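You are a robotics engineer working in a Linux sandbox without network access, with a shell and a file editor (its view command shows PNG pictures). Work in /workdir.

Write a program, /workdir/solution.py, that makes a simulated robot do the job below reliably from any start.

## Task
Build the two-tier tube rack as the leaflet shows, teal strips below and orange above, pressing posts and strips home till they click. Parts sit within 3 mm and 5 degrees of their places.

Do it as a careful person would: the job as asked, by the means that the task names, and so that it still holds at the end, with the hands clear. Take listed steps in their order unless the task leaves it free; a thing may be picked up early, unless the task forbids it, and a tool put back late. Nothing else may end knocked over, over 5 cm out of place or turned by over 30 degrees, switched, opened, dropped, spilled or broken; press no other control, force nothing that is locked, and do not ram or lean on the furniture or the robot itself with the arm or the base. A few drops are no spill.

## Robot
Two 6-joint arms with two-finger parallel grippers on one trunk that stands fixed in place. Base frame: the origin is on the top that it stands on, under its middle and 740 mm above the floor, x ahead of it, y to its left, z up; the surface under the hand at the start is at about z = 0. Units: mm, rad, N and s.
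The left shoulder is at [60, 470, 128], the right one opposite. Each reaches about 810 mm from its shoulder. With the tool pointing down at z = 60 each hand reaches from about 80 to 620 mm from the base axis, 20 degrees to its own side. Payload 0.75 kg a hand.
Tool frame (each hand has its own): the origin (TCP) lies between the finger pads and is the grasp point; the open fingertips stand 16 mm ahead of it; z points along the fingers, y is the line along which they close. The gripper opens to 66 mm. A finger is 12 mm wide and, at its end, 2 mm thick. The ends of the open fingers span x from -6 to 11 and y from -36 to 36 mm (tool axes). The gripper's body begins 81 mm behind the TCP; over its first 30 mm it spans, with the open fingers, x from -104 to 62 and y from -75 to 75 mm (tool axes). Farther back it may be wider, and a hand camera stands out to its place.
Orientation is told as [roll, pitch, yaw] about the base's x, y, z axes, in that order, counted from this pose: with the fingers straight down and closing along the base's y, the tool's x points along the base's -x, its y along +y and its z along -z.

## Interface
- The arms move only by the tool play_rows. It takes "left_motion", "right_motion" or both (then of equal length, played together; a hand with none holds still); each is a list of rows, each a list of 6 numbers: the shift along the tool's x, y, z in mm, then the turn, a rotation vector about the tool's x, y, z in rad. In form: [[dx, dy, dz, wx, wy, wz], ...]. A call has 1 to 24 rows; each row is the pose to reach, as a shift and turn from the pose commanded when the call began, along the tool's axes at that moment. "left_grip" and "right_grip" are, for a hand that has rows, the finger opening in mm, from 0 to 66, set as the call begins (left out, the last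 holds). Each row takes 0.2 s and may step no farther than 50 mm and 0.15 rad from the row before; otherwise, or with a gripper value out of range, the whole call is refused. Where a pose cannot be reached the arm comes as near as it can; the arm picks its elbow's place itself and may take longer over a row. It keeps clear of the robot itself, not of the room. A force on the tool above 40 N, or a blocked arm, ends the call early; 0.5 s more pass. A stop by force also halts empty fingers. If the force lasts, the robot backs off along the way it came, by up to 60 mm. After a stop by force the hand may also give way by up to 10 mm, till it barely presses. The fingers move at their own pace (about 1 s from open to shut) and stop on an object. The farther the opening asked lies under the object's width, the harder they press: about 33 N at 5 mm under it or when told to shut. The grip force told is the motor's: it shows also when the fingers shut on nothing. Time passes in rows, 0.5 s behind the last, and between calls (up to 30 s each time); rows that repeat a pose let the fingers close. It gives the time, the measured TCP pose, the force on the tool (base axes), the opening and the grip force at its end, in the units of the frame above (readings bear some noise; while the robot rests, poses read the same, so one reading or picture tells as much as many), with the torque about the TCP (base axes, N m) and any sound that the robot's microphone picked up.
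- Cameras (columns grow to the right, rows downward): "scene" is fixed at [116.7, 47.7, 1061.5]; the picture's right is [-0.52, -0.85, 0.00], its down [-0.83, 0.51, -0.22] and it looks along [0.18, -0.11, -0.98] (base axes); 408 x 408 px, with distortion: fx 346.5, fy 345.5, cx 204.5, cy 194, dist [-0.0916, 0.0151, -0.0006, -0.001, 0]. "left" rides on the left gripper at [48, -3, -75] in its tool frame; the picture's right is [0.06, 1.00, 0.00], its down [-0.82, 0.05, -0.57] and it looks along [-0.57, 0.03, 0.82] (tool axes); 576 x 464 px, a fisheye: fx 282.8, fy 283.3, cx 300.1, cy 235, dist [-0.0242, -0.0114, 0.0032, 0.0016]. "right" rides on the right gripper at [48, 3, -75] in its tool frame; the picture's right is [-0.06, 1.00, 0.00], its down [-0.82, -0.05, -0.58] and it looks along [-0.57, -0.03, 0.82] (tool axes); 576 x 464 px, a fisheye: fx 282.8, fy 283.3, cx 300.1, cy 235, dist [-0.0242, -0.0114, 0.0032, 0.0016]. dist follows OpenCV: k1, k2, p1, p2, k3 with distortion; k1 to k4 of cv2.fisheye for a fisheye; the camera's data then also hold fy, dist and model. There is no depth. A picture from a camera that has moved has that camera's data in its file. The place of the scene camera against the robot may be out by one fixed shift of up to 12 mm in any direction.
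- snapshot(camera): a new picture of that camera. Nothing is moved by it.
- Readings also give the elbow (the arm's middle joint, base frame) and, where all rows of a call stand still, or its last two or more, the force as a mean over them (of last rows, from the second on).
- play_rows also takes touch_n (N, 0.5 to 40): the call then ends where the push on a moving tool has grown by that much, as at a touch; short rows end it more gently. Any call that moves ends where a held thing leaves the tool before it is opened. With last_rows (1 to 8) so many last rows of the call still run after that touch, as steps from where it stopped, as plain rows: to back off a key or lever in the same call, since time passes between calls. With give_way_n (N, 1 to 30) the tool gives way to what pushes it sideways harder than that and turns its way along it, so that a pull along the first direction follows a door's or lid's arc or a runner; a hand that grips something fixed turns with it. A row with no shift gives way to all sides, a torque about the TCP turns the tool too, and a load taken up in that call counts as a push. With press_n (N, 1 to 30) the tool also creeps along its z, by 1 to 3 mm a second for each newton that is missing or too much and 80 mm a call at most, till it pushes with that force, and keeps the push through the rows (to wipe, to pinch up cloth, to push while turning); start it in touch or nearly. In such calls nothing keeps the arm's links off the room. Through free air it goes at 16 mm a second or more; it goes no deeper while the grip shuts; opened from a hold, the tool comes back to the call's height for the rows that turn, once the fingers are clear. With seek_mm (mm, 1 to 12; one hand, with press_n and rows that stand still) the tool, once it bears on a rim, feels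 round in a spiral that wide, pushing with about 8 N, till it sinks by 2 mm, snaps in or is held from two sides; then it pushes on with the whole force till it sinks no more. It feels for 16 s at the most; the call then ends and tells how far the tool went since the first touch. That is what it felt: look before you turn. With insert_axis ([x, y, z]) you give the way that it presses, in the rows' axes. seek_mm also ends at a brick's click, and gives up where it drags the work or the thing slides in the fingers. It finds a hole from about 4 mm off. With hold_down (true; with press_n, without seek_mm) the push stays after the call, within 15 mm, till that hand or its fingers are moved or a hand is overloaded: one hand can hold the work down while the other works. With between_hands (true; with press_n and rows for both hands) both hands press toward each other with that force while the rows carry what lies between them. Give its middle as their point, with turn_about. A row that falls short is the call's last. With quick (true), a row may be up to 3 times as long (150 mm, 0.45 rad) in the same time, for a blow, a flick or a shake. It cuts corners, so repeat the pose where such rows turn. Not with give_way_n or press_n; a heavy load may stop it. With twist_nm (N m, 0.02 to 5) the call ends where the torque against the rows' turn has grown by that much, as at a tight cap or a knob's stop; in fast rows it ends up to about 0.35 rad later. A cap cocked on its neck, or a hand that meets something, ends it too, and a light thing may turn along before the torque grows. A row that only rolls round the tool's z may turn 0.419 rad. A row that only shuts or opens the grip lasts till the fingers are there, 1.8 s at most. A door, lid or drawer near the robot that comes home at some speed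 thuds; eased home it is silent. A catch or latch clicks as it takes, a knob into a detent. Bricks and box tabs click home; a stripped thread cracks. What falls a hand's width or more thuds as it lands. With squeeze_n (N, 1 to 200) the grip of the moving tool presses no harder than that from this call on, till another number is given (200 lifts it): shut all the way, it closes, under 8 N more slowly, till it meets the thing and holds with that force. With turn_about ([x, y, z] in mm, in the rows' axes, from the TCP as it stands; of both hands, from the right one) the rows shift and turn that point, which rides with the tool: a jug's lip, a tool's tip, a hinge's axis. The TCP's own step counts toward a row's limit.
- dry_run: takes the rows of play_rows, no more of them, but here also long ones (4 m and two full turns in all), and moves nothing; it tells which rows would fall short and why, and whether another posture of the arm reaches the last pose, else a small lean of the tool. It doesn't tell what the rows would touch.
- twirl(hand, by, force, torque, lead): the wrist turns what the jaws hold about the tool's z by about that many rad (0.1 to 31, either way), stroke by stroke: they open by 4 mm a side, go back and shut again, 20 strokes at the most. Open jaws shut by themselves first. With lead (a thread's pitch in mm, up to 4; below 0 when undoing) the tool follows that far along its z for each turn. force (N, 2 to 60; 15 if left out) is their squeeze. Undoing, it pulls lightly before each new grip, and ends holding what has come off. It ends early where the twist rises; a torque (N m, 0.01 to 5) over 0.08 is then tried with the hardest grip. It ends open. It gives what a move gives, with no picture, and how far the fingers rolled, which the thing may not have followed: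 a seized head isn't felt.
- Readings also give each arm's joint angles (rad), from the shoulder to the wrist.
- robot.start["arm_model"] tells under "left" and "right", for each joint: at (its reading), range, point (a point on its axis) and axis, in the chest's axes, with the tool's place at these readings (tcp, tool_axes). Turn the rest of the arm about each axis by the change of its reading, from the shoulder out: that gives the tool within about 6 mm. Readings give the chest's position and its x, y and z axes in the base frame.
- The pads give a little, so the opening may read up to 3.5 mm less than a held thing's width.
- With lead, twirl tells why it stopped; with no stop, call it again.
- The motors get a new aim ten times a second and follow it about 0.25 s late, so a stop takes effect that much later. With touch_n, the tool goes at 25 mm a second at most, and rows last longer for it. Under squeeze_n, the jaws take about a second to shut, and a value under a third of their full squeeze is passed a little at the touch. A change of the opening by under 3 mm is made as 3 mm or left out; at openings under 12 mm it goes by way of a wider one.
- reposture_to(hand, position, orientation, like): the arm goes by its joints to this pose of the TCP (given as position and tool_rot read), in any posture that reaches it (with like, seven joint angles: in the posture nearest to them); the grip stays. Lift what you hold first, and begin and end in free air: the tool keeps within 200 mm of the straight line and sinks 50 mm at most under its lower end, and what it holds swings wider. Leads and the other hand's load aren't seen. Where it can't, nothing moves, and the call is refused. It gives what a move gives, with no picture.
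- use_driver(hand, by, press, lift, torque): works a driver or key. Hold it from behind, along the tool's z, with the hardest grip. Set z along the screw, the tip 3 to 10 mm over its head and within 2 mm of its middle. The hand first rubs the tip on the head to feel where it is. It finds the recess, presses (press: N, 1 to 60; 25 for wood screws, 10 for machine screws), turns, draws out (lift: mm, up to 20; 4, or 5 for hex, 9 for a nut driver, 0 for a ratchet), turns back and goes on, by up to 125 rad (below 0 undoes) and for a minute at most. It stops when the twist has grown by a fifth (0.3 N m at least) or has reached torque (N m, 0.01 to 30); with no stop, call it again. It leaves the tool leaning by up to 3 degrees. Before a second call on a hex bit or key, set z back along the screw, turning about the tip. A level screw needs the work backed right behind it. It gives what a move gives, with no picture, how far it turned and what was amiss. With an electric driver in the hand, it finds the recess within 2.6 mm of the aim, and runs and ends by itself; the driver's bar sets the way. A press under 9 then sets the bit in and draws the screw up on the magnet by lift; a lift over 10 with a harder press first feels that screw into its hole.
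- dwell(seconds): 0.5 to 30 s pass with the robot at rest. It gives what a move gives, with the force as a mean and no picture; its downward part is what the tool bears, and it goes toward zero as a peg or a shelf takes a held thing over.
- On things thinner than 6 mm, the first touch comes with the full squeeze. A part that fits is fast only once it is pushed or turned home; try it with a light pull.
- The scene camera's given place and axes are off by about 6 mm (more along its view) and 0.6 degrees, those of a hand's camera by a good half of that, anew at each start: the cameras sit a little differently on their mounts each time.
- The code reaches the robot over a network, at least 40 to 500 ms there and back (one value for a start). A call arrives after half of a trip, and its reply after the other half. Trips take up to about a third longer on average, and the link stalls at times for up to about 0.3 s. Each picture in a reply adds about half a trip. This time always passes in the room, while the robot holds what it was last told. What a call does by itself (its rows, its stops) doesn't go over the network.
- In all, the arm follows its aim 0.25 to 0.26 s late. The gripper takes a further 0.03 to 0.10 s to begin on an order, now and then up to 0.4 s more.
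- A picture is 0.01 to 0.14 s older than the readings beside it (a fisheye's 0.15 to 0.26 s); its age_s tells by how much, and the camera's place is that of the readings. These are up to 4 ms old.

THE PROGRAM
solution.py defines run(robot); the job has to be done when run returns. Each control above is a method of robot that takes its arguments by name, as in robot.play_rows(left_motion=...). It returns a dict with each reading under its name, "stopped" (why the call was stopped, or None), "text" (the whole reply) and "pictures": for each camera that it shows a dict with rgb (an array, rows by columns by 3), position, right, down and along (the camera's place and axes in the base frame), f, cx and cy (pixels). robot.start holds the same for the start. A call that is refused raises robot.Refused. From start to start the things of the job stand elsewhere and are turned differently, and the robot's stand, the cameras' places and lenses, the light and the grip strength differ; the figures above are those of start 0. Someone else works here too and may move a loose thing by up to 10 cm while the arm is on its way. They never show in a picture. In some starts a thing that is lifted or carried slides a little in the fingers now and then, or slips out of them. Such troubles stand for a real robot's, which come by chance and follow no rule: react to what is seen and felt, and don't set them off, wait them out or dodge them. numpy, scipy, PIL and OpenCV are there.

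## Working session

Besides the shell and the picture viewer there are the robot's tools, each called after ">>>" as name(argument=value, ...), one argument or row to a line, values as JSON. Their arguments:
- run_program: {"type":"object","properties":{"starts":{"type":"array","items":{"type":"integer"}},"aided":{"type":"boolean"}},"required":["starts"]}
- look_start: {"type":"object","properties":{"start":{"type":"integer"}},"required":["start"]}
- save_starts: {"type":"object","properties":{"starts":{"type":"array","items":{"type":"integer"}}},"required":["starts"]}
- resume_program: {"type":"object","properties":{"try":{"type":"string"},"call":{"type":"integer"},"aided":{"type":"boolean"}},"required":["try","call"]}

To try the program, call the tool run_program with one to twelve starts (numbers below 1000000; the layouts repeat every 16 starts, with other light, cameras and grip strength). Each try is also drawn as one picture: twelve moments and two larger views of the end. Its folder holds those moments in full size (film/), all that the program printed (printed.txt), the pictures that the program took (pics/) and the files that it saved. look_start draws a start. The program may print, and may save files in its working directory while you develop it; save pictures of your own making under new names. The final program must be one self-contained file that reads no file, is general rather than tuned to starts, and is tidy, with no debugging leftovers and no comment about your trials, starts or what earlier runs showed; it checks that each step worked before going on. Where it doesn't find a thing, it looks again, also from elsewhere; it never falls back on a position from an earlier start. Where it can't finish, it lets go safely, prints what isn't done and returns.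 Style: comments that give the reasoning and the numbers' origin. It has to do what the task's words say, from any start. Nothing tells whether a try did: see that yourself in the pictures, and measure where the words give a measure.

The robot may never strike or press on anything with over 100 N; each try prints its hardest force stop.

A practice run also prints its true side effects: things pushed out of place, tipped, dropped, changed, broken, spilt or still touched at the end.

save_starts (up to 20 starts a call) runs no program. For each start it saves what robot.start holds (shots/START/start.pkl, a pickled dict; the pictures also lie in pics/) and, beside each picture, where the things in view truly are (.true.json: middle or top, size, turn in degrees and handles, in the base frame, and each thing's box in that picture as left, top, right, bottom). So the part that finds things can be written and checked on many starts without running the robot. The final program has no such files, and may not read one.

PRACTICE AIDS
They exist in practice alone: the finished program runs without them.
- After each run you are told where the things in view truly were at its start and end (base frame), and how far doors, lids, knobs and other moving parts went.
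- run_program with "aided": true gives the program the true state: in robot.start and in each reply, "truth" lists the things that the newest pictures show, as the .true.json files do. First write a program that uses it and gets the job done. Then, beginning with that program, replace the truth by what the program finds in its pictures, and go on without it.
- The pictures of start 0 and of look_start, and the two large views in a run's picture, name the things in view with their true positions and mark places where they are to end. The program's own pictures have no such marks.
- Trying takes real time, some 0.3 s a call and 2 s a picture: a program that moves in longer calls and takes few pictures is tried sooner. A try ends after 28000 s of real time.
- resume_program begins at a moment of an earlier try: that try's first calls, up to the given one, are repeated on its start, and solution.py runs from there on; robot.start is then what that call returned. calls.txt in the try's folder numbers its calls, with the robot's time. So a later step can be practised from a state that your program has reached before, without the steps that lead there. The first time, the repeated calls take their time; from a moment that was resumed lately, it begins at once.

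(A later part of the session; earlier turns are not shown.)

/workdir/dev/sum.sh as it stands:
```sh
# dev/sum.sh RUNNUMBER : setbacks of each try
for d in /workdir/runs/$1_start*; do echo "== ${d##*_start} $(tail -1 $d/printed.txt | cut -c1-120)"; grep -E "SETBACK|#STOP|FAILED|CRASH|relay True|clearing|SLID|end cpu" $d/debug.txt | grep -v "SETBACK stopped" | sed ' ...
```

```bash
cd /workdir; bash dev/sum.sh 019 12
```

```text
== 48 Not done: a tube could not be put in (a tube does not go in). Not built in: 8 x tube, 4 x post, 2 x teal strip, 2 x oran
56     SLID
96 SETBACK a tube does not go in
110 SETBACK a tube is no longer where it was
   (+1)
182 SETBACK a tube is not in its pockets
185 SETBACK a tube is no longer where it was
223     SLID
242 SETBACK a tube does not go in
   (+1)
344     SLID
368 SETBACK a tube does not go in
409     SLID
== 49 The rack is built.
834 end cpu 58 MB 264
== 50 Not done: a teal strip could not be put in (the fingers did not close on the part). Not built in: 5 x tube, 4 x post, 1 
114   #STOP stopped in row 3 (left hand): the held thing left the tool; the commanded pose is now th
195   #STOP stopped in row 5 (left hand): the held thing left the tool; the commanded pose is now th
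245     SLID
279 SETBACK the fingers did not close on the part
   (+4)
360 SETBACK the fingers did not get down beside the part
375 SETBACK the fingers did not close on the part
   (+4)
435 FAILED a teal strip could not be put in (the fingers did not close on the part)
436 end cpu 54 MB 264
== 51 The rack is built.
288     SLID
   (+1)
870 end cpu 61 MB 261
== 52 The rack is built.
301     SLID
   (+2)
862 end cpu 59 MB 263
== 53 The rack is built.
549   #STOP stopped in row 1 (left hand): the force on the tool passed its limit at 43 N (the readin
553 SETBACK a tube is no longer where it was
714   #STOP stopped in row 6 (left hand): the held thing left the tool; the commanded pose is now th
739 SETBACK the fingers did not close on the part
767 SETBACK the fingers did not get down beside the part
768   #STOP stopped in row 3 (left hand): the held thing left the tool; the commanded pose is now th
805 end cpu 69 MB 264
== 54 Not done: a post could not be put in (a post is no longer where it was). Not built in: 5 x tube, 4 x post, 2 x orange st
221   relay True 8.0 right [ 165. -240.    0.]
277 SETBACK a post is no longer where it was
   (+9)
375 SETBACK the fingers did not get down beside the part
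   (+1)
400 SETBACK a post is no longer where it was
   (+3)
428 FAILED a post could not be put in (a post is no longer where it was)
429 end cpu 77 MB 262
== 57 The rack is built.
404   #STOP stopped in row 4 (left hand): the held thing left the tool; the commanded pose is now th
690 end cpu 57 MB 261
== 58 The rack is built.
260   clearing rail [481.6  -5.6   0.3] 27.8 [5, 5, 18]
780 end cpu 58 MB 263
== 61 The rack is built.
166     SLID
323   clearing rail [407.2 222.9   0.2] 37.0 [14, 13, 8]
796   #STOP None ["right hand out of reach, approached as far as the arm can: row 1 (row 1: the arm 
1002 end cpu 62 MB 261
== 62 The rack is built.
318   clearing orange strip [540.4   4.   -0.6] 31.1 [8, 9, 9]
495 SETBACK the fingers did not get down beside the part
855 end cpu 61 MB 264
== 63 The rack is built.
624   #STOP stopped in row 1 (right hand): the force on the tool passed its limit at 52 N (the readi
733 end cpu 57 MB 264
```

```bash
cd /workdir && ls && wc -l src/* && bash dev/sum.sh 019 8 | head -120
```

```text
dev
pics
runs
shots
solution.py
src
src_v1
src_v2
src_v3
start0
   118 src/a_vis.py
   300 src/b_fit.py
   153 src/c_shapes.py
   333 src/d_arm.py
   287 src/e_find.py
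   286 src/f_plan.py
   276 src/g_world.py
   465 src/h_job.py
  2218 total
== 48 Not done: a tube could not be put in (a tube does not go in). Not built in: 8 x tube, 4 x post, 2 x teal strip, 2 x oran
56     SLID
96 SETBACK a tube does not go in
110 SETBACK a tube is no longer where it was
   (+1)
182 SETBACK a tube is not in its pockets
185 SETBACK a tube is no longer where it was
223     SLID
242 SETBACK a tube does not go in
== 49 The rack is built.
834 end cpu 58 MB 264
== 50 Not done: a teal strip could not be put in (the fingers did not close on the part). Not built in: 5 x tube, 4 x post, 1 
114   #STOP stopped in row 3 (left hand): the held thing left the tool; the commanded pose is now th
195   #STOP stopped in row 5 (left hand): the held thing left the tool; the commanded pose is now th
245     SLID
279 SETBACK the fingers did not close on the part
   (+4)
360 SETBACK the fingers did not get down beside the part
375 SETBACK the fingers did not close on the part
   (+4)
== 51 The rack is built.
288     SLID
   (+1)
870 end cpu 61 MB 261
== 52 The rack is built.
301     SLID
   (+2)
862 end cpu 59 MB 263
== 53 The rack is built.
549   #STOP stopped in row 1 (left hand): the force on the tool passed its limit at 43 N (the readin
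553 SETBACK a tube is no longer where it was
714   #STOP stopped in row 6 (left hand): the held thing left the tool; the commanded pose is now th
739 SETBACK the fingers did not close on the part
767 SETBACK the fingers did not get down beside the part
768   #STOP stopped in row 3 (left hand): the held thing left the tool; the commanded pose is now th
805 end cpu 69 MB 264
== 54 Not done: a post could not be put in (a post is no longer where it was). Not built in: 5 x tube, 4 x post, 2 x orange st
221   relay True 8.0 right [ 165. -240.    0.]
277 SETBACK a post is no longer where it was
   (+9)
375 SETBACK the fingers did not get down beside the part
   (+1)
400 SETBACK a post is no longer where it was
   (+3)
428 FAILED a post could not be put in (a post is no longer where it was)
== 57 The rack is built.
404   #STOP stopped in row 4 (left hand): the held thing left the tool; the commanded pose is now th
690 end cpu 57 MB 261
== 58 The rack is built.
260   clearing rail [481.6  -5.6   0.3] 27.8 [5, 5, 18]
780 end cpu 58 MB 263
== 61 The rack is built.
166     SLID
323   clearing rail [407.2 222.9   0.2] 37.0 [14, 13, 8]
796   #STOP None ["right hand out of reach, approached as far as the arm can: row 1 (row 1: the arm 
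1002 end cpu 62 MB 261
== 62 The rack is built.
318   clearing orange strip [540.4   4.   -0.6] 31.1 [8, 9, 9]
495 SETBACK the fingers did not get down beside the part
855 end cpu 61 MB 264
== 63 The rack is built.
624   #STOP stopped in row 1 (right hand): the force on the tool passed its limit at 52 N (the readi
733 end cpu 57 MB 264
```

```bash
cd /workdir && cat src/h_job.py
```

```text
# ---------------------------------------------------------------- the job

# How far above its seat a part first meets its pins, socket or posts; the points of it that must find them; and
# the pitch at which to search for them, about as much as their tapers catch.
ENTRY = {"post": 20.0, "rail": POST_FOOT + POST_LENGTH - UPPER_FOOT, "teal strip": 9.0, "orange strip": 9.0}
KEY = {"post": POST_LENGTH / 2, "rail": POST_Y, "teal strip": PIN_Y, "orange strip": PIN_Y}
SEARCH_PITCH = {"post": 2.0, "rail": 1.4, "teal strip": 1.0, "orange strip": 1.0}
SPIRAL = np.array([np.sqrt(max(i - 1, 0)) * 0.65 * pointing(2.4 * i, np.pi / 2) for i in range(12)])
FINGERTIPS = [(3.3, 0, TIP)]


def hold_doubt(hold, shifts, turns):
    """The covariance of a held part's pose, from shifts and from turns about the pads: each one sigma, in tool axes."""
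    lever = hold[:3, 3] - [3.3, 0, 10]
    steps = [np.r_[shift, 0, 0, 0] for shift in shifts] + [np.r_[np.cross(turn, lever), turn] for turn in turns]
    steps = np.array(steps) @ np.kron(np.eye(2), hold[:3, :3])
    return steps.T @ steps


class Job(World):

    # ------------------------------------------------------------ choosing

    def choose(self, kind, seats):
        """The next move. All seats are shared out among the parts first, so that none is left with a bad match."""
        if kind == "post" and (plan := self.clearing()):
            return plan
        rack, relief, things = self.calibration.rack, self.relief(), self.stock(kind)
        ends = [holds(self.arms, kind, rack @ seat, relief, seated=True) for seat in seats]
        starts = [holds(self.arms, kind, thing.place, self.relief(thing)) for thing in things]
        plans = [[Plan(thing, start, end, seat) for end, seat in zip(ends, seats)] for thing, start in zip(things, starts)]
        costs = np.array([[min(plan.cost, 40) - 5 * self.in_the_way(plan.thing) for plan in row] for row in plans])
        pairs = list(zip(*linear_sum_assignment(costs)))
        if kind == "post":      # the far ones first: the hand leans over the near sockets to reach them
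            i, j = max(pairs, key=lambda p: np.linalg.norm((rack @ seats[p[1]])[:3, 3] - plans[p[0]][p[1]].arm.shoulder))
        else:
            i, j = min(pairs, key=lambda p: costs[p])
        plan = plans[i][j]
        say(kind, costs.min(1), plan.arm.side, plan.thing.place[:3, 3], "cost", round(plan.cost, 1), "seat", plan.seat[:3, 3], "grasp", *plan.grasp[:3, 2:].T)
        if plan.cost > 9:
            plan = min([plan] + self.relays(plan.thing, starts[i], ends[j]), key=lambda plan: plan.cost)
            say("  relay", plan.seat is None, round(plan.cost, 1), plan.arm.side, plan.target[:3, 3])
        if not np.isfinite(plan.cost):
            raise Failed(f"a {kind} is out of reach")
        return plan

    def clearing(self):
        """A move for a part that lies so close to the rack that the hand would have no room once the rack is tall."""
        for kind, seats in STEPS[3:]:
            ends = holds(self.arms, kind, self.calibration.rack @ seats[0], self.relief(), seated=True)
            for thing in self.stock(kind):
                now, later = (holds(self.arms, kind, thing.place, self.relief(thing, finished)) for finished in (False, True))
                limit = min(Plan(thing, later, ends).cost, 40)
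                if limit > Plan(thing, now, ends).cost + 6:
                    plans = [plan for plan in self.relays(thing, now, ends) if plan.cost < limit]
                    say("  clearing", kind, thing.place[:3, 3], round(limit, 1), [round(plan.cost) for plan in plans][:3])
                    if plans:
                        return min(plans, key=lambda plan: plan.cost)

    def on_rack(self, thing):
        return (np.abs(apply(inverse(self.calibration.rack), thing.line(5))[:, :2]) < [122, 104]).all(1).any()

    def in_the_way(self, thing):
        """Whether it lies on something else, or on the rack."""
        return self.on_rack(thing) or (thing.kind == "tube" and thing.place[2, 3] > 9 and not self.cradled(thing))

    def free_spots(self, thing):
        """Places on the bare table where this part could lie with 20 mm to spare."""
        spots = np.array([pose((x, y, TUBE_RADIUS * (thing.kind in RODS)), rot_z(turn)) for x, y, turn in grid_of(
            np.arange(130, 560, 35), np.arange(-440, 441, 40), np.radians([0, 45, 90, 135]))])
        footprint = grid_of(np.linspace(-0.5, 0.5, 17) * thing.length, [-12, 12], [0])
        return spots[self.relief(thing).depths(apply(spots, footprint) * [1, 1, 0])[2] == 0]

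    def relays(self, thing, starts, ends):
        """Moves to a free spot of the table, from where another grasp or the other arm can take it to its seat."""
        relief, plans = self.relief(thing, finished=True), []
        for place in self.rng.permutation(self.free_spots(thing))[:60 * (thing.kind != "post")]:
            between = holds(self.arms, thing.kind, place, relief)
            plans.append(Plan(thing, starts, between))
            plans[-1].cost += Plan(Thing(thing.kind, place), between, ends).cost + 3
        return plans

    # ------------------------------------------------------------ taking

    def lose(self, thing, reason):
        self.loose.remove(thing)
        self.lost = thing
        raise Setback(reason)

    def refit(self, thing, shot, afresh=False):
        """Fits a loose part against the camera as the readings place it, so that the arm's errors cancel."""
        kind, place, share = thing.kind, upright(thing.kind, thing.place), 0
        if thing.standing:      # its ring tells little about its height, which the block fixes
            cov = spread(1.2, 5, 5, 0, 0, 0) if afresh else spread(1.2, 1.5, 1.5, 0, 0, 0)
        elif afresh:
            cov = spread(8, 8, 10, 0, 0.08, 0.04) if kind in RODS else spread(4, 4, 5, 0.02, 0.05, 0.03)
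        else:                   # between two postures, the readings' errors differ by about a millimetre
            cov = thing.cov + spread(1.1, 1.1, 0.8, 0.005, 0.005, 0.005)
        if not thing.standing and not self.on_rack(thing):      # the rack is no ground to trace a part against
            traced, share = trace_bar(shot, kind, place, 40 * afresh, 2 + 10 * afresh)
            if afresh and share > 0.4 and kind != "rail":       # a rail is too tall to be traced on one plane
                place = traced
        if kind in RODS and not thing.standing:
            place, cov, share = fit_rod(shot, place, cov, thing.length, 25 if afresh else 14, 10 if afresh else 7)
            there = share > (0.25 if self.on_rack(thing) else 0.45)
        else:
            trial = Thing(kind, place, cov)
            cov = align(shot, shot.camera, np.zeros((6, 6)), [trial] + self.scenery(thing), shot.mask, 3)[1][6:12, 6:12]
            place, there = trial.place, share > 0.35 or trial.seen > 11 and trial.support > (0.33 if thing.standing else 0.45)
            say("      edges", trial.seen, round(trial.support, 2))
        say("    refit", round(share, 2), place[:3, 3] - thing.place[:3, 3], place[:3, 3], np.degrees(place[2, :2]))
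        if not there:
            self.lose(thing, f"a {kind} is no longer where it was")
        thing.place, thing.cov = place, cov

    def measure(self, arm, thing, near):
        """Looks at a part from afar. A tube may lie aslant on other things, which only shows from two sides."""
        if thing.standing:
            self.refit(thing, self.look(arm, thing.place[:3, 3] + np.outer([45, 65], Z), near, 140), True)
        elif thing.kind in RODS:
            across = upright(thing.kind, thing.place)[:3, 1]
            for k in (1, -1):
                self.refit(thing, self.look(arm, thing.line(5), near, 190, 30 * (0.3 * k * across - Z)), k > 0)
        else:
            self.refit(thing, self.look(arm, thing.line(5), near, 200), True)

    def take(self, plan):
        """Measures the part from afar and from close by, and grips it. Gives the plan as it was carried out."""
        arm, thing, kind = plan.arm, plan.thing, plan.thing.kind
        self.measure(arm, thing, arm.joints(plan.source @ plan.grasp))
        relief = self.relief(thing)
        plan = Plan(thing, holds([arm], kind, thing.place, relief), plan.ends, plan.seat)
        thing.misses = thing.misses + 3 * (GRASPS[kind][0][:, :3, 2] @ plan.grasp[:3, 2] > 0.99)
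        if not np.isfinite(plan.cost):
            raise Setback("out of this arm's reach")
        turn = inverse(upright(kind, thing.place)) @ plan.source
        above = shifted(plan.source @ plan.grasp, 28 * Z)
        # Wide open, the fingers hide the least; but they may not have the room.
        roomy = relief.depths(apply(above, hand_points(66)))[1] == 0
        self.travel(arm, arm.joints(above), hold=2, grip=66 if roomy else min(plan.opening + 12, 66))
        self.refit(thing, arm.snapshot())

        plan.source = upright(kind, thing.place) @ turn
        tool, strip = plan.source @ plan.grasp, "strip" in kind
        over = shifted(tool, (10 if strip else 18) * Z)
        arm.line(over, grip=plan.opening, hold=3)
        arm.settle(over, FINGERTIPS, [1.1, 1.1, 4] if strip else [2, 2, 5], 4)
        arm.line(shifted(tool, -2.0 * strip * Z), pace=8, hold=1, free=not strip)
        arm.settle(shifted(tool, -0.8 * strip * Z), FINGERTIPS, [2.2, 2.2, 1.8 if strip else 1.0], 3)
        miss = apply(arm.true_pose(), FINGERTIPS[0]) - apply(tool, FINGERTIPS[0])
        say("    at grasp", miss, arm.force, arm.opening)
        if np.abs(miss).max() > 3.2:
            self.lose(thing, "the fingers did not get down beside the part")
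        arm.grip(0, 3)
        say("    closed", arm.opening, arm.reply[arm.side + "_grip_force"], apply(arm.true_pose(), FINGERTIPS[0]) - apply(tool, FINGERTIPS[0]))
        if abs(arm.opening + 0.7 - plan.width) > 2:       # the pads give about 0.7 mm
            arm.grip(min(plan.opening + 8, 66))
            self.lose(thing, "the fingers did not close on the part")

        # Closing centres the part between the fingers and turns it into their plane.
        hold = inverse(arm.true_pose()) @ plan.source
        hold = pose(hold[:3, 3] * [1, 0, 1], rot_vec(np.cross(hold[:3, :3] @ plan.grasp[:3, 1], Y)) @ hold[:3, :3])
        along = hold[:3, 0]
        self.loose.remove(thing)
        doubt = hold_doubt(hold, np.diag([1.4, 0.3, 1.3]), [0.02 * along, 0.015 * Y, 0.006 * np.cross(along, Y)])
        arm.load = Thing(kind, hold, doubt, held=True)
        arm.load.misses, arm.load.source = thing.misses, plan.source
        return plan

    def lift(self, arm, by=LIFT):
        arm.follow([raised(arm, arm.q, h) for h in np.linspace(0, by, int(by / 15) + 2)[1:]])

    def release(self, arm):
        arm.load = None
        arm.grip(min(arm.opening + 11.5, 66), 2)
        self.lift(arm)

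    def put_aside(self, arm):
        """A post goes back into the block; any other part to the nearest free spot that suits the way it is held."""
        load, place = arm.load, arm.load.source
        spots = self.free_spots(load)
        if len(spots) and not (load.kind == "post" and abs(place[2, 0]) > 0.8):
            spots = np.r_[spots, spots @ pose(rotation=rot_z(np.pi))]
            tools = spots @ inverse(load.place)
            costs = pose_costs(arm, tools, arm.opening + 11.5, self.relief(), LIFT) + np.abs(arm.joints(tools) - arm.q).sum(1)
            place = spots[costs.argmin()] if np.isfinite(costs.min()) else place
        self.set_down(arm, place)

    def set_down(self, arm, place):
        """Puts the held part at a place off the rack."""
        load = arm.load
        self.travel(arm, arm.joints(shifted(place @ inverse(load.place), 32 * Z)), hold=1)
        self.sight_load(arm, arm.snapshot())
        tool = place @ inverse(load.place)
        arm.settle(shifted(tool, 28 * Z), load.line(), [1.2, 1.2, 4], 4)
        arm.line(shifted(tool, 4 * Z), pace=8, free=False)
        arm.sink(place[:3, 3], 9)
        self.loose.append(Thing(load.kind, upright(load.kind, arm.true_pose() @ load.place)))
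        self.loose[-1].misses = load.misses
        self.release(arm)

    # ------------------------------------------------------------ placing

    def sight_load(self, arm, shot):
        """Fits the held part. It may have slid, mostly downward, and turned between the pads; so a wide search
        is made as well, and counts if it explains clearly more edges."""
        load, down = arm.load, -arm.true_pose()[2, :3] * [1, 0, 1]
        creep = hold_doubt(load.place, [0.2 * X, 0.2 * Z], [0.003 * Y])
        slide = hold_doubt(load.place, [5 * down, 4 * X, 2 * Z], [0.06 * Y])
        fits = [Body(load.pieces, inverse(arm.mount) @ load.place, load.cov + more, carried=True) for more in (creep, slide)]
        for body in fits:
            body.cov = align(shot, shot.camera, np.zeros((6, 6)), [body] + self.scenery(), shot.mask, 3)[1][6:12, 6:12]
        slid = fits[1].support > 0.5 and fits[1].evidence > 1.1 * fits[0].evidence + 3.5
        say("    load", "SLID" * int(slid), *[(b.seen, round(b.support, 2), round(b.evidence), step_to(load.place, arm.mount @ b.place) * [1, 1, 1, 57, 57, 57]) for b in fits])
        load.place, load.cov = arm.mount @ fits[int(slid)].place, fits[int(slid)].cov

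    def sight_both(self, arm):
        """A close picture of the held part over its seat; False if the rack does not show where it should."""
        shot = arm.snapshot()
        there = self.sight_rack(shot, least=14)     # the hand hides most of the rack, but the rest is near
        self.sight_load(arm, shot)
        return there

    def tool_for(self, arm, place):
        """The tool's pose with the held part at a place in the rack's axes."""
        return self.calibration.rack @ place @ inverse(arm.load.place)

    def off_seat(self, arm, target, points):
        """How far these points of the held part are from their places, in the rack's axes."""
        return apply(inverse(self.calibration.rack) @ arm.true_pose() @ arm.load.place, points) - apply(target, points)

    def hover(self, arm, target, height):
        """A wide look at the rack, and then a close one from over the seat; once more, if the two disagree."""
        kind, over = arm.load.kind, shifted(target, height * Z)
        marks = grid_of([-RAIL_X, RAIL_X], np.linspace(-POST_Y, POST_Y, 5), [30 if kind == "post" else target[2, 3]])
        for _ in range(2):
            self.sight_load(arm, self.look_at_rack(arm, marks, over))
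            if min(arm.slack(arm.joints(self.tool_for(arm, place))) for place in (target, over)) < -0.08:
                raise Setback("the seat is out of reach with the part held like this")
            # A strip or a rail would hide the very rail that it is to meet: it steps aside, towards the arm.
            side = np.sign(apply(inverse(self.calibration.rack), arm.shoulder)[0] - target[0, 3]) * (kind not in RODS)
            self.travel(arm, arm.joints(self.tool_for(arm, shifted(over, 28 * side * X))), hold=1)
            if self.sight_both(arm):
                break

    def look_at_rack(self, arm, points, held_at=None):
        """A picture of these points of the rack, measured against the rack, which may have been pushed or moved."""
        for attempt, doubt in enumerate((2, 8, 2, 8)):
            if attempt == 2:
                self.relocate_rack()
            self.calibration.loosen_rack((doubt, doubt, doubt / 130))
            near = None if held_at is None else arm.joints(self.tool_for(arm, held_at))
            shot = self.look(arm, apply(self.calibration.rack, points), near, 200)
            if self.sight_rack(shot):
                return shot
        raise Setback("the rack does not show from close by")

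    def push_on(self, arm, target):
        """Tries the part on its pins, socket or posts in a spiral of light touches, and presses it home once it sinks."""
        kind, entry = arm.load.kind, ENTRY[arm.load.kind]
        keys = np.outer([1] if kind == "post" else [1, -1], KEY[kind] * X)
        self.hover(arm, target, entry + 16)
        point = apply(self.calibration.rack @ target, keys).mean(0)
        # The shoulder lowers the part along an arc, which is to pass through the aim where the part enters.
        arc = arm.rates(point + entry * Z)[:, 1]
        arm.clicked = False
        for offset in SPIRAL * SEARCH_PITCH[kind]:
            def over():
                return shifted(self.tool_for(arm, shifted(target, offset + (entry - 1) * Z)), 6 * arc / arc[2])

            arm.line(over(), pace=12, hold=1)
            self.sight_both(arm)
            arm.settle(over(), apply(arm.load.place, keys), [0.8, 0.8, 2.5], 5)
            say("    over", offset, *self.off_seat(arm, target, keys))
            arm.sink(point, entry + 14)
            height = self.off_seat(arm, target, keys)[:, 2].mean()
            say("      down", *self.off_seat(arm, target, keys), arm.force)
            # On the rim, a part is as high as its entry; with one end only on a pin or post, half as high.
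            if height < (0.7 if "strip" in kind else 0.45) * entry and self.press_home(arm, target, keys):
                return True
            self.lift(arm, max(entry + 5 - self.off_seat(arm, target, keys)[:, 2].min(), 4))
            self.calibration.loosen_rack((0.7, 0.7, 0.005))
            arm.load.cov = arm.load.cov + hold_doubt(arm.load.place, [0.5 * Z], [0.015 * Y])
        return False

    def press_home(self, arm, target, keys):
        """Presses harder till it clicks; push fits take up to 30 N. A rail has no click, and only has to be down."""
        clicks = arm.load.kind != "rail"
        rest, point = arm.q, apply(self.calibration.rack @ target, keys).mean(0)
        for force in range(8, 37 if clicks else 17, 4):
            arm.press(rest, point, [force - 2, force, force])
            off = self.off_seat(arm, target, keys).mean(0)
            say("      press", force, *self.off_seat(arm, target, keys), arm.force, arm.clicked)
            if arm.clicked or np.linalg.norm(arm.force) > 33 or np.abs(off).max() > 10:     # the last: it gives way
                break
        arm.press(rest, point, np.linspace(force, 0, 4)[1:])
        say("      eased", *self.off_seat(arm, target, keys), arm.force, arm.clicked, arm.opening)
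        return arm.clicked if clicks else abs(off[2]) < 4.5

    def lay_tube(self, arm, target, attempt):
        """A tube has under 1 mm to spare at each end. So one end is dipped into its pocket and slid to the back wall.

        A second attempt dips and slides farther, in case the tube is not where it is thought to be in the fingers.
        """
        self.hover(arm, target, 28)

        def dipped(k, angle, out, up):
            end = target[:3, 3] + k * TUBE_LENGTH / 2 * X
            return self.tool_for(arm, pose(end + k * out * X + up * Z, rot_y(k * angle)) @ pose(-end) @ target)

        # First the end that the camera sees, if the arm allows.
        seen = -np.sign((target @ inverse(arm.load.place))[0, 0])
        first = max((seen, -seen), key=lambda k: min(arm.slack(arm.joints(dipped(k, 0.08, 0, 18))), 0.03))
        ends, pads = np.outer([1, -1], TUBE_LENGTH / 2 * X), -(arm.load.place[:3, 3] @ arm.load.place[:3, 0]) * X
        angle, back, out, up = ((0.08, -6, 3, 2.5), (0.11, -10, 7, 0))[attempt]
        for k in (first, -first):
            arm.line(dipped(k, angle, back, 18), hold=1)
            arm.settle(dipped(k, angle, back, 18), arm.load.line(), [2, 1.8, 4], 3)
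            for place in (dipped(k, angle, back, up), dipped(k, angle, out, up), dipped(k, 0, out - 0.5, 2)):
                arm.line(place, pace=5, free=False)
                say("    tube", k, *self.off_seat(arm, target, ends), arm.force)
            arm.sink(apply(self.calibration.rack @ target, pads), 12)
            height = self.off_seat(arm, target, pads)[2]
            say("    tube down", round(height, 1), pads[0].round(), *self.off_seat(arm, target, ends), arm.force)
            # With an end on top of a wall, its middle would stay 6.5 mm too high; with nothing under it, it sinks on.
            if -6 < height < 4 + 1.5 * attempt:
                return True
            self.lift(arm, 20 - min(height, 2))
        return False

    def inspect_rail(self, arm, seat):
        """A rail has no click to vouch for it. An end that has missed its post lies 13 mm or more too high."""
        for _ in range(2):
            self.calibration.loosen_rack((2, 2, 0.015))
            rack = self.calibration.rack
            rail = Thing("rail", rack @ seat, spread(2, 2, 5, 0.02, 0.05, 0.02))
            self.sight_rack(self.look(arm, rail.line(5)), [rail])
            off = apply(inverse(rack), rail.line()) - Thing("rail", seat).line()
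            say("    check", rail.seen, round(rail.support, 2), *off)
            if off[:, 2].max() < 7.5 and rail.support > 0.4:
                return
        self.loose.append(rail)
        raise Setback("a rail is not in its seat")

    def inspect_tubes(self, arm, wanted):
        """Looks at the ends of the tubes of one tier, till each end of those `wanted` has been seen in its pocket.

        A tube that shows out of its pocket twice, or once with no picture to the contrary, is taken to be loose again.
        """
        tier = [part for part in self.built if part.kind == "tube" and part.place[2, 3] == wanted[0].place[2, 3]]
        votes = {(part, k): 0 for part in tier for k in (1, -1)}
        for _ in range(4):
            open_ends = [(part, k) for (part, k), vote in votes.items() if vote == -1 or vote == 0 and part in wanted]
            if not open_ends:
                break
            ends = np.array([part.place[:3, 3] + k * x * X for part, k in open_ends for x in (95, 115)])
            shot = self.look_at_rack(arm, ends)
            for part, k in votes:
                votes[part, k] += {True: 1, None: 0, False: -1}[pocket_filled(shot, self.calibration.rack @ part.place, k)]
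            say("    pockets", [(int(part.place[1, 3]), vote) for (part, k), vote in votes.items() if vote < 1])
        astray = [part for part in tier if min(votes[part, 1], votes[part, -1]) < 0]
        for part in astray:
            self.built.remove(part)
            self.loose.append(Thing("tube", shifted(self.calibration.rack @ part.place, 7 * Z)))
        if astray:
            raise Setback("a tube is not in its pockets")

    def deliver(self, plan):
        """Brings the held part into its seat, and checks that it is there."""
        arm, kind = plan.arm, plan.thing.kind
        target = inverse(self.calibration.rack) @ plan.target
        for attempt in range(2):
            if self.lay_tube(arm, target, attempt) if kind == "tube" else self.push_on(arm, target):
                break
            self.lift(arm, 25)
        else:
            if "strip" in kind:     # a tube that sticks out would be in its way
                self.put_aside(arm)
                self.inspect_tubes(arm, [part for part in self.built if part.kind == "tube"][-5:])
            raise Setback(f"a {kind} does not go in")
        self.release(arm)
        if kind == "rail":
            self.inspect_rail(arm, plan.seat)
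        self.built.append(Thing(kind, plan.seat))
        if kind == "tube":
            self.inspect_tubes(arm, self.built[-1:])

    # ------------------------------------------------------------ step by step

    def recover(self):
        """Gets the hands free."""
        for arm in sorted(self.arms, key=lambda arm: arm is not self.busy):
            if arm.load and arm.opening < 5:
                self.lost, arm.load = Thing(arm.load.kind, arm.true_pose() @ arm.load.place), None
            if arm is self.busy:
                self.lift(arm)
            if arm.load:
                self.call_up(arm)
                self.put_aside(arm)

    def open_step(self):
        """The first step of the leaflet that is not done: its number, the kind of part, and the empty seats."""
        for number, (kind, seats) in enumerate(STEPS):
            seats = [seat for seat in seats if not any(np.allclose(part.place[:3, 3], seat[:3, 3]) for part in self.built)]
            if seats:
                return number, kind, seats

    def build(self):
        """Moves part after part. Each step may take 8 more moves than it has seats, twice over for relays."""
        moves, trouble = [0] * len(STEPS), None
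        while step := self.open_step():
            number, kind, seats = step
            if not moves[number] and not trouble:
                self.checkpoint(number)
            moves[number] += 1
            if moves[number] > 2 * len(STEPS[number][1]) + 8:
                raise Failed(f"a {kind} could not be put in ({trouble})")
            try:
                if trouble:
                    self.recover()
                    trouble = None
                self.search(kind, len(seats))
                plan = self.take(self.choose(kind, seats))
                self.lift(plan.arm)
                if plan.seat is None:
                    self.set_down(plan.arm, plan.target)
                else:
                    self.deliver(plan)
            except Setback as setback:
                say("SETBACK", setback)
                trouble = setback
        self.checkpoint(len(STEPS))

    def checkpoint(self, number):
        pass

    def withdraw(self):
        """Leaves the hands empty and clear of everything."""
        for _ in range(3):
            try:
                if any(arm.load for arm in self.arms):
                    self.recover()
                if self.busy:
                    self.travel(self.busy, self.resting(self.busy), grip=66)
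                return
            except Setback as setback:
                print(f"Held up while withdrawing: {setback}.")

    def missing(self):
        counts = {kind: COUNT[kind] - sum(part.kind == kind for part in self.built) for kind in COUNT}
        return ", ".join(f"{count} x {kind}" for kind, count in counts.items() if count)


def run(robot):
    job = Job(robot)
    try:
        job.survey()
        job.build()
        print("The rack is built.")
    except (Failed, Setback, robot.Refused) as reason:
        say("FAILED", reason)
        print(f"Not done: {reason}. Not built in: {job.missing()}.")
    job.withdraw()
```

```bash
cd /workdir && cat src/g_world.py
```

```text
# ---------------------------------------------------------------- what stands where

def tier(foot, strip):
    return [("tube", [pose((0, i * POCKET_PITCH, foot + POCKET_FLOOR + TUBE_RADIUS)) for i in range(-2, 3)]),
            (strip, [pose((k * RAIL_X, 0, foot + RAIL_TOP), rot_z(np.pi / 2)) for k in (1, -1)])]


# The leaflet's steps 2 to 7: a kind of part, and its seats in the rack's axes.
STEPS = (tier(PLATE_TOP, "teal strip")
         + [("post", [standing_at(*xy) for xy in grid_of([-RAIL_X, RAIL_X], [-POST_Y, POST_Y])]),
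            ("rail", [rail_place(k, UPPER_FOOT) @ inverse(ALONG) for k in (1, -1)])]
         + tier(UPPER_FOOT, "orange strip"))
COUNT = {kind: sum(len(seats) for other, seats in STEPS if other == kind) for kind in PIECES}

# Where each hand looks down at first: x, y (towards its own side) and its heading; together they cover the table.
OVERVIEWS = [(350, -30, -1.0), (370, 80, -1.57), (370, 330, -1.57), (170, 230, 0), (350, 230, 0), (540, 230, 0)]
BY_THE_WALL = [(520, 440, 0), (400, 470, 1.57), (250, 440, 0)]


class Failed(Exception):
    """A step that cannot be done."""


class World:
    """The arms, the rack with what is built in, and the loose parts; and the ways to look at them."""

    def __init__(self, robot):
        self.calibration = Calibration()
        self.arms = [Arm(robot, side, self.calibration) for side in SIGN]
        self.rng = np.random.default_rng(1)
        self.loose, self.built = [], []
        # Till the table has been seen, all of it is taken to be as high as a standing post.
        self.fixed, self.wood = furniture([])
        self.fixed = np.maximum(self.fixed, 140)
        self.busy = None
        self.lost = None        # a part that has gone missing, where it was last
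        for arm in self.arms:
            arm.find_fingers(arm.lens)
            arm.take_command()

    # ------------------------------------------------------------ room

    def relief(self, without=None, finished=False):
        """All that stands on the table, but for one thing; if `finished`, with the whole rack built."""
        heights, rack = self.fixed.copy(), self.calibration.rack
        # Wood is as high as a cradle's ribs, except for the floor between them under a cradled tube. Any other
        # raised tube lies on something, perhaps unseen, that the fingers must not take along.
        floor = np.zeros_like(heights)
        for thing in self.loose:
            if self.cradled(thing):
                paint(floor, *apply(thing.place, [(-30, 0, 0), (30, 0, 0)]), 26)
                for x in (-68, 68):
                    paint(heights, *apply(upright(thing.kind, thing.place), [(x, -20, 5), (x, 20, 5)]), 8)
            elif thing.kind == "tube" and thing.place[2, 3] > 12:
                paint(heights, *thing.line() - 4.5 * Z, 12)
        heights = np.maximum(heights, self.wood * np.where(floor > 0, 9, 28)).astype(np.float32)
        for y in np.linspace(-84, 84, 9):
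            paint(heights, *apply(rack, [(-102, y, PLATE_TOP), (102, y, PLATE_TOP)]), 20)
        for k in (1, -1):
            paint_thing(heights, "rail", rack @ rail_place(k, PLATE_TOP) @ inverse(ALONG))
        for part in [Thing(kind, seat) for kind, seats in STEPS for seat in seats] if finished else self.built:
            paint_thing(heights, part.kind, rack @ part.place)
        for thing in self.loose:
            if thing is not without:
                paint_thing(heights, thing.kind, thing.place)
        return Relief(heights)

    def cradled(self, thing):
        """Whether it is a tube at a cradle's height (22 mm), level, with wood beside it."""
        beside = cells_of(apply(upright(thing.kind, thing.place), grid_of([-40, 0, 40], np.arange(-120, 121, 15), [0])))
        return (thing.kind == "tube" and thing.place[2, 3] > 16 and abs(thing.place[2, 0]) < 0.04
                and self.wood[tuple(beside.T)].sum() > 5)

    def carried(self, arm):
        """The points of the hand and of what it holds, in tool axes."""
        points = hand_points(arm.opening)
        if arm.load:
            line = arm.load.line(25) - 6 * arm.true_pose()[2, :3] * (arm.load.kind in RODS)
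            points = np.r_[points, line]
        return points

    def resting(self, arm):
        """Beside its own shoulder, out of the other arm's way and above everything."""
        k = SIGN[arm.side]
        return arm.joints(pose((215, 440 * k, 330), rot_z(-0.2 * k) @ DOWN))

    def call_up(self, arm):
        """One arm works at a time; the other rests."""
        if self.busy not in (None, arm):
            self.travel(self.busy, self.resting(self.busy))
        self.busy = arm

    def travel(self, arm, goal, **options):
        return arm.follow(way_to(arm, goal, self.relief(), self.carried(arm)), **options)

    # ------------------------------------------------------------ looking

    def overview(self, arm, target, heading, distance):
        """A picture from above a spot, leaning and turning no more than the arm's length and the walls require."""
        target = np.r_[target[:2], 0.0]
        sideways = np.cross(unit((target - arm.shoulder) * [1, 1, 0]), Z)
        changes = grid_of(np.arange(-8, 17) * 0.06, np.arange(-3, 4) * 0.25)
        turns = [rot_vec(lean * sideways) @ rot_z(heading + turn) @ rot_y(-0.05) @ DOWN for lean, turn in changes]
        tools = np.array([pose(target - R @ (distance * unit([-0.17, 0, 1]) + arm.mount[:3, 3]), R) for R in turns])
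        costs = pose_costs(arm, shifted(tools, -20 * Z), 66, self.relief(), 20) + np.abs(changes) @ [12, 6]
        if costs.min() > 18:
            return []
        self.call_up(arm)
        self.travel(arm, arm.joints(tools[costs.argmin()]), hold=1, grip=None if arm.load else 66)
        return [arm.snapshot()]

    def look(self, arm, points, near=None, distance=220, aim=-4 * Z):
        """A picture that shows the points, taken with the joints close to `near`, so that their errors are alike."""
        self.call_up(arm)
        opening = arm.opening if arm.load else 66
        carried = self.carried(arm) if arm.load else hand_points(opening)
        q = vantage(arm, points, arm.q if near is None else near, self.relief(), carried, opening, self.rng, distance, aim)
        if q is not None:
            self.travel(arm, q, hold=1, grip=None if arm.load else opening)
        return arm.snapshot()

    def rack_bodies(self, place=None):
        """The rack as it is built so far. Rods mirror the rack around them, so they only count as hiding it."""
        place = self.calibration.rack if place is None else place
        solid, rods = list(BASE), []
        for part in self.built:
            pieces = [(shape, part.place @ T) for shape, T in SLEEVES.get(part.kind, part.pieces)]
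            (rods if part.kind in RODS else solid).extend(pieces)
        return [Body(solid, place), Body(rods, place, traced=False)]

    def scenery(self, without=None):
        """The rack and the loose parts, as bodies that only hide a part or lie behind it."""
        return [Body(body.pieces, body.place, traced=False) for body in self.rack_bodies() + self.loose if body is not without]

    def sight_rack(self, shot, others=(), least=50):
        """Measures the camera against the rack, and other bodies with it. False if the rack is not there."""
        arm, bodies = shot.arm, self.rack_bodies() + list(others)
        if arm.load:
            bodies.append(Body(arm.load.pieces, inverse(arm.mount) @ arm.load.place, carried=True, traced=False))
        shot.locate()
        camera, cov = align(shot, shot.camera, self.calibration.camera_cov(arm, shot.q, True), bodies, shot.mask, 3)
        say("    rack", bodies[0].seen, round(bodies[0].support, 2), round(bodies[0].firmness, 2), step_to(shot.camera, camera)[:3])
        if bodies[0].seen < least or bodies[0].support < 0.45 or bodies[0].firmness < 0.3:
            return False
        self.calibration.learn(arm, shot.q, camera, cov[:6, :6])
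        shot.locate()
        return True

    def find_rack(self, shots):
        """Searches whole pictures for the rack. It looks the same when turned by half, so the nearer turn is kept."""
        for shot in shots:
            for place in find_plates(PlanView(shot, 15))[:2]:
                if place[:3, 0] @ self.calibration.rack[:3, 0] < 0:
                    place = place @ pose(rotation=rot_z(np.pi))
                bodies = self.rack_bodies(place)
                bodies[0].cov = spread(12, 12, 0, 0, 0, 0.06)
                align(shot, shot.camera, shot.cov, bodies, shot.mask, 3)
                if bodies[0].seen > 250 and bodies[0].support > 0.6:
                    self.calibration.set_rack(bodies[0].place, (25, 25, 0.1))
                    return self.sight_rack(shot)
        return False

    def balance_white(self, arm, shots):
        """The plate is white, which shows the camera's colour cast."""
        spots = apply(self.calibration.rack, grid_of(np.linspace(-70, 70, 8), np.linspace(-80, 80, 8), [PLATE_TOP]))
        colours = np.log(8 + np.concatenate(
            [shot.colours(shot.pixels(apply(inverse(shot.camera), spots))[None])[0, shot.shows(spots)] for shot in shots]))
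        colours = colours[colours.max(1) < 5.5]      # not burnt out
        if len(colours):
            arm.white = np.median(colours[:, [0, 2]] - colours[:, [1]], axis=0)

    def sweep(self, arm, jitter=0.0):
        k = SIGN[arm.side]
        views = np.array(OVERVIEWS + (BY_THE_WALL if k < 0 else []))
        views += jitter * self.rng.uniform(-1, 1, views.shape) * [40, 40, 0.5]
        return [shot for x, y, heading in views for shot in self.overview(arm, (x, k * y), k * heading, 400)]

    def survey(self):
        """Finds the rack, calibrates both arms on it, and lists the loose parts."""
        for arm in self.arms:
            self.travel(arm, self.resting(arm))
        shots, found = [], False
        for arm in self.arms:
            mine = self.sweep(arm)
            found = found or self.find_rack(mine)
            if not found:
                mine = self.sweep(arm, 1.0)
                if not self.find_rack(mine):
                    raise Failed("the rack's base is not to be seen")
                found = True
            close = self.look_around(self.calibration.rack[:3, 3], 290, arm)
            for shot in mine[:1] + close + mine[1:]:
                self.calibration.travelled(arm.side, 600)
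                self.sight_rack(shot)
            self.calibration.travelled(arm.side, 2000)
            for shot in mine + close:
                shot.locate()
            self.balance_white(arm, mine + close)
            shots += mine
        for shot in shots:
            shot.locate()
        self.fixed, self.wood = furniture([PlanView(shot, 0) for shot in shots])
        beside = GROUND[(self.fixed > 500) & (np.abs(GROUND[..., 0] - 250) < 100)][:, 1]
        self.arms[1].wall = shoulder_of("right")[1] - beside.max(initial=GROUND[0, 0, 1])
        self.loose = self.list_things(shots, list(PIECES))

    def look_around(self, spot, distance=380, arm=None):
        """Two pictures from above a spot, so turned that what the fingers hide in one shows in the other."""
        arm = arm or min(self.arms, key=lambda arm: np.linalg.norm(arm.shoulder - spot))
        heading = np.arctan2(*(spot - arm.shoulder)[1::-1]) + self.rng.uniform(-0.3, 0.3)
        return [shot for turn in (0.9, -0.9) for shot in self.overview(arm, spot, heading + turn, distance)]

    def relocate_rack(self):
        """The rack is not where it was: looks for it near there, then all over."""
        spot = self.calibration.rack[:3, 3]
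        if not (self.find_rack(self.look_around(spot)) or any(self.find_rack(self.sweep(arm, 1.0)) for arm in self.arms)):
            raise Failed("the rack is not to be seen")

    def stock(self, kind):
        return [thing for thing in self.loose if thing.kind == kind]

    def search(self, kind, needed):
        """Looks around where a part went missing; while too few are known, all over the table from new viewpoints."""
        if self.lost:
            lost, self.lost = self.lost, None
            for thing in self.list_things(self.look_around(lost.place[:3, 3]), [lost.kind]):
                thing.misses = lost.misses * thing.overlaps(lost, 16)
                self.loose.append(thing)
        for arm in 2 * sorted(self.arms, key=lambda arm: arm is not self.busy):
            if len(self.stock(kind)) < needed:
                self.loose += self.list_things(self.sweep(arm, 1.0), [kind])
        if not self.stock(kind):
            raise Failed(f"no {kind} is to be found")

    def list_things(self, shots, kinds):
        """The loose parts of these kinds in the pictures, apart from those already known."""
        bars = [kind for kind in kinds if kind != "post" or len(kinds) == 1]     # a post lies only after a fall
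        found = [bar for shot in shots for bar in find_bars(PlanView(shot, 12), bars)]
        found += find_post_tops(shots) if "post" in kinds else []
        rack = self.calibration.rack
        known = self.loose + [Thing(part.kind, rack @ part.place) for part in self.built] + [
            Thing("rail", rack @ rail_place(k, PLATE_TOP) @ inverse(ALONG)) for k in (1, -1)]
        things, tried = [], []
        for score, kind, place in sorted(found, key=lambda f: -f[0]):
            thing = Thing(kind, place)
            taken = [other for other in known + things
                     if other.kind == kind or other.kind == "tube" and kind == "post" and not thing.standing]
            if (any(thing.overlaps(other, 16) for other in taken) or score < LEAST_SCORE[kind]
                    or any(thing.overlaps(other, 5) for other in tried if other.kind == kind)
                    or self.fixed[tuple(cells_of(place[:3, 3]))] > 60):
                continue
            tried.append(Thing(kind, place))
            # A rail's pockets may face either way.
            options = [Thing(kind, place @ pose(rotation=rot_z(turn)), thing.doubt(1.3))
                       for turn in ((0, np.pi) if kind == "rail" else (0,))]
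            thing = max(options, key=lambda option: option.fit(shots))
            thing.score = score + thing.support
            say("  candidate", kind, round(score, 2), round(thing.support, 2), thing.place[:3, 3].round())
            if thing.support > LEAST_SUPPORT[kind] and not any(thing.overlaps(other, 10) for other in taken):
                things.append(thing)
                if kind in RODS and not thing.standing:
                    thing.trace(shots)
        things.sort(key=lambda thing: -thing.score)
        missing = {kind: COUNT[kind] - sum(other.kind == kind for other in self.loose + self.built) for kind in kinds}
        return [thing for kind in kinds for thing in [t for t in things if t.kind == kind][:missing[kind]]]


LEAST_SCORE = {"tube": 0.4, "post": 0.45, "teal strip": 0.33, "orange strip": 0.33, "rail": 0.33}
LEAST_SUPPORT = {"tube": 0.55, "post": 0.45, "teal strip": 0.35, "orange strip": 0.35, "rail": 0.55}


def say(*words):
    with np.printoptions(precision=1, suppress=True, linewidth=200):
        print(*words)
```

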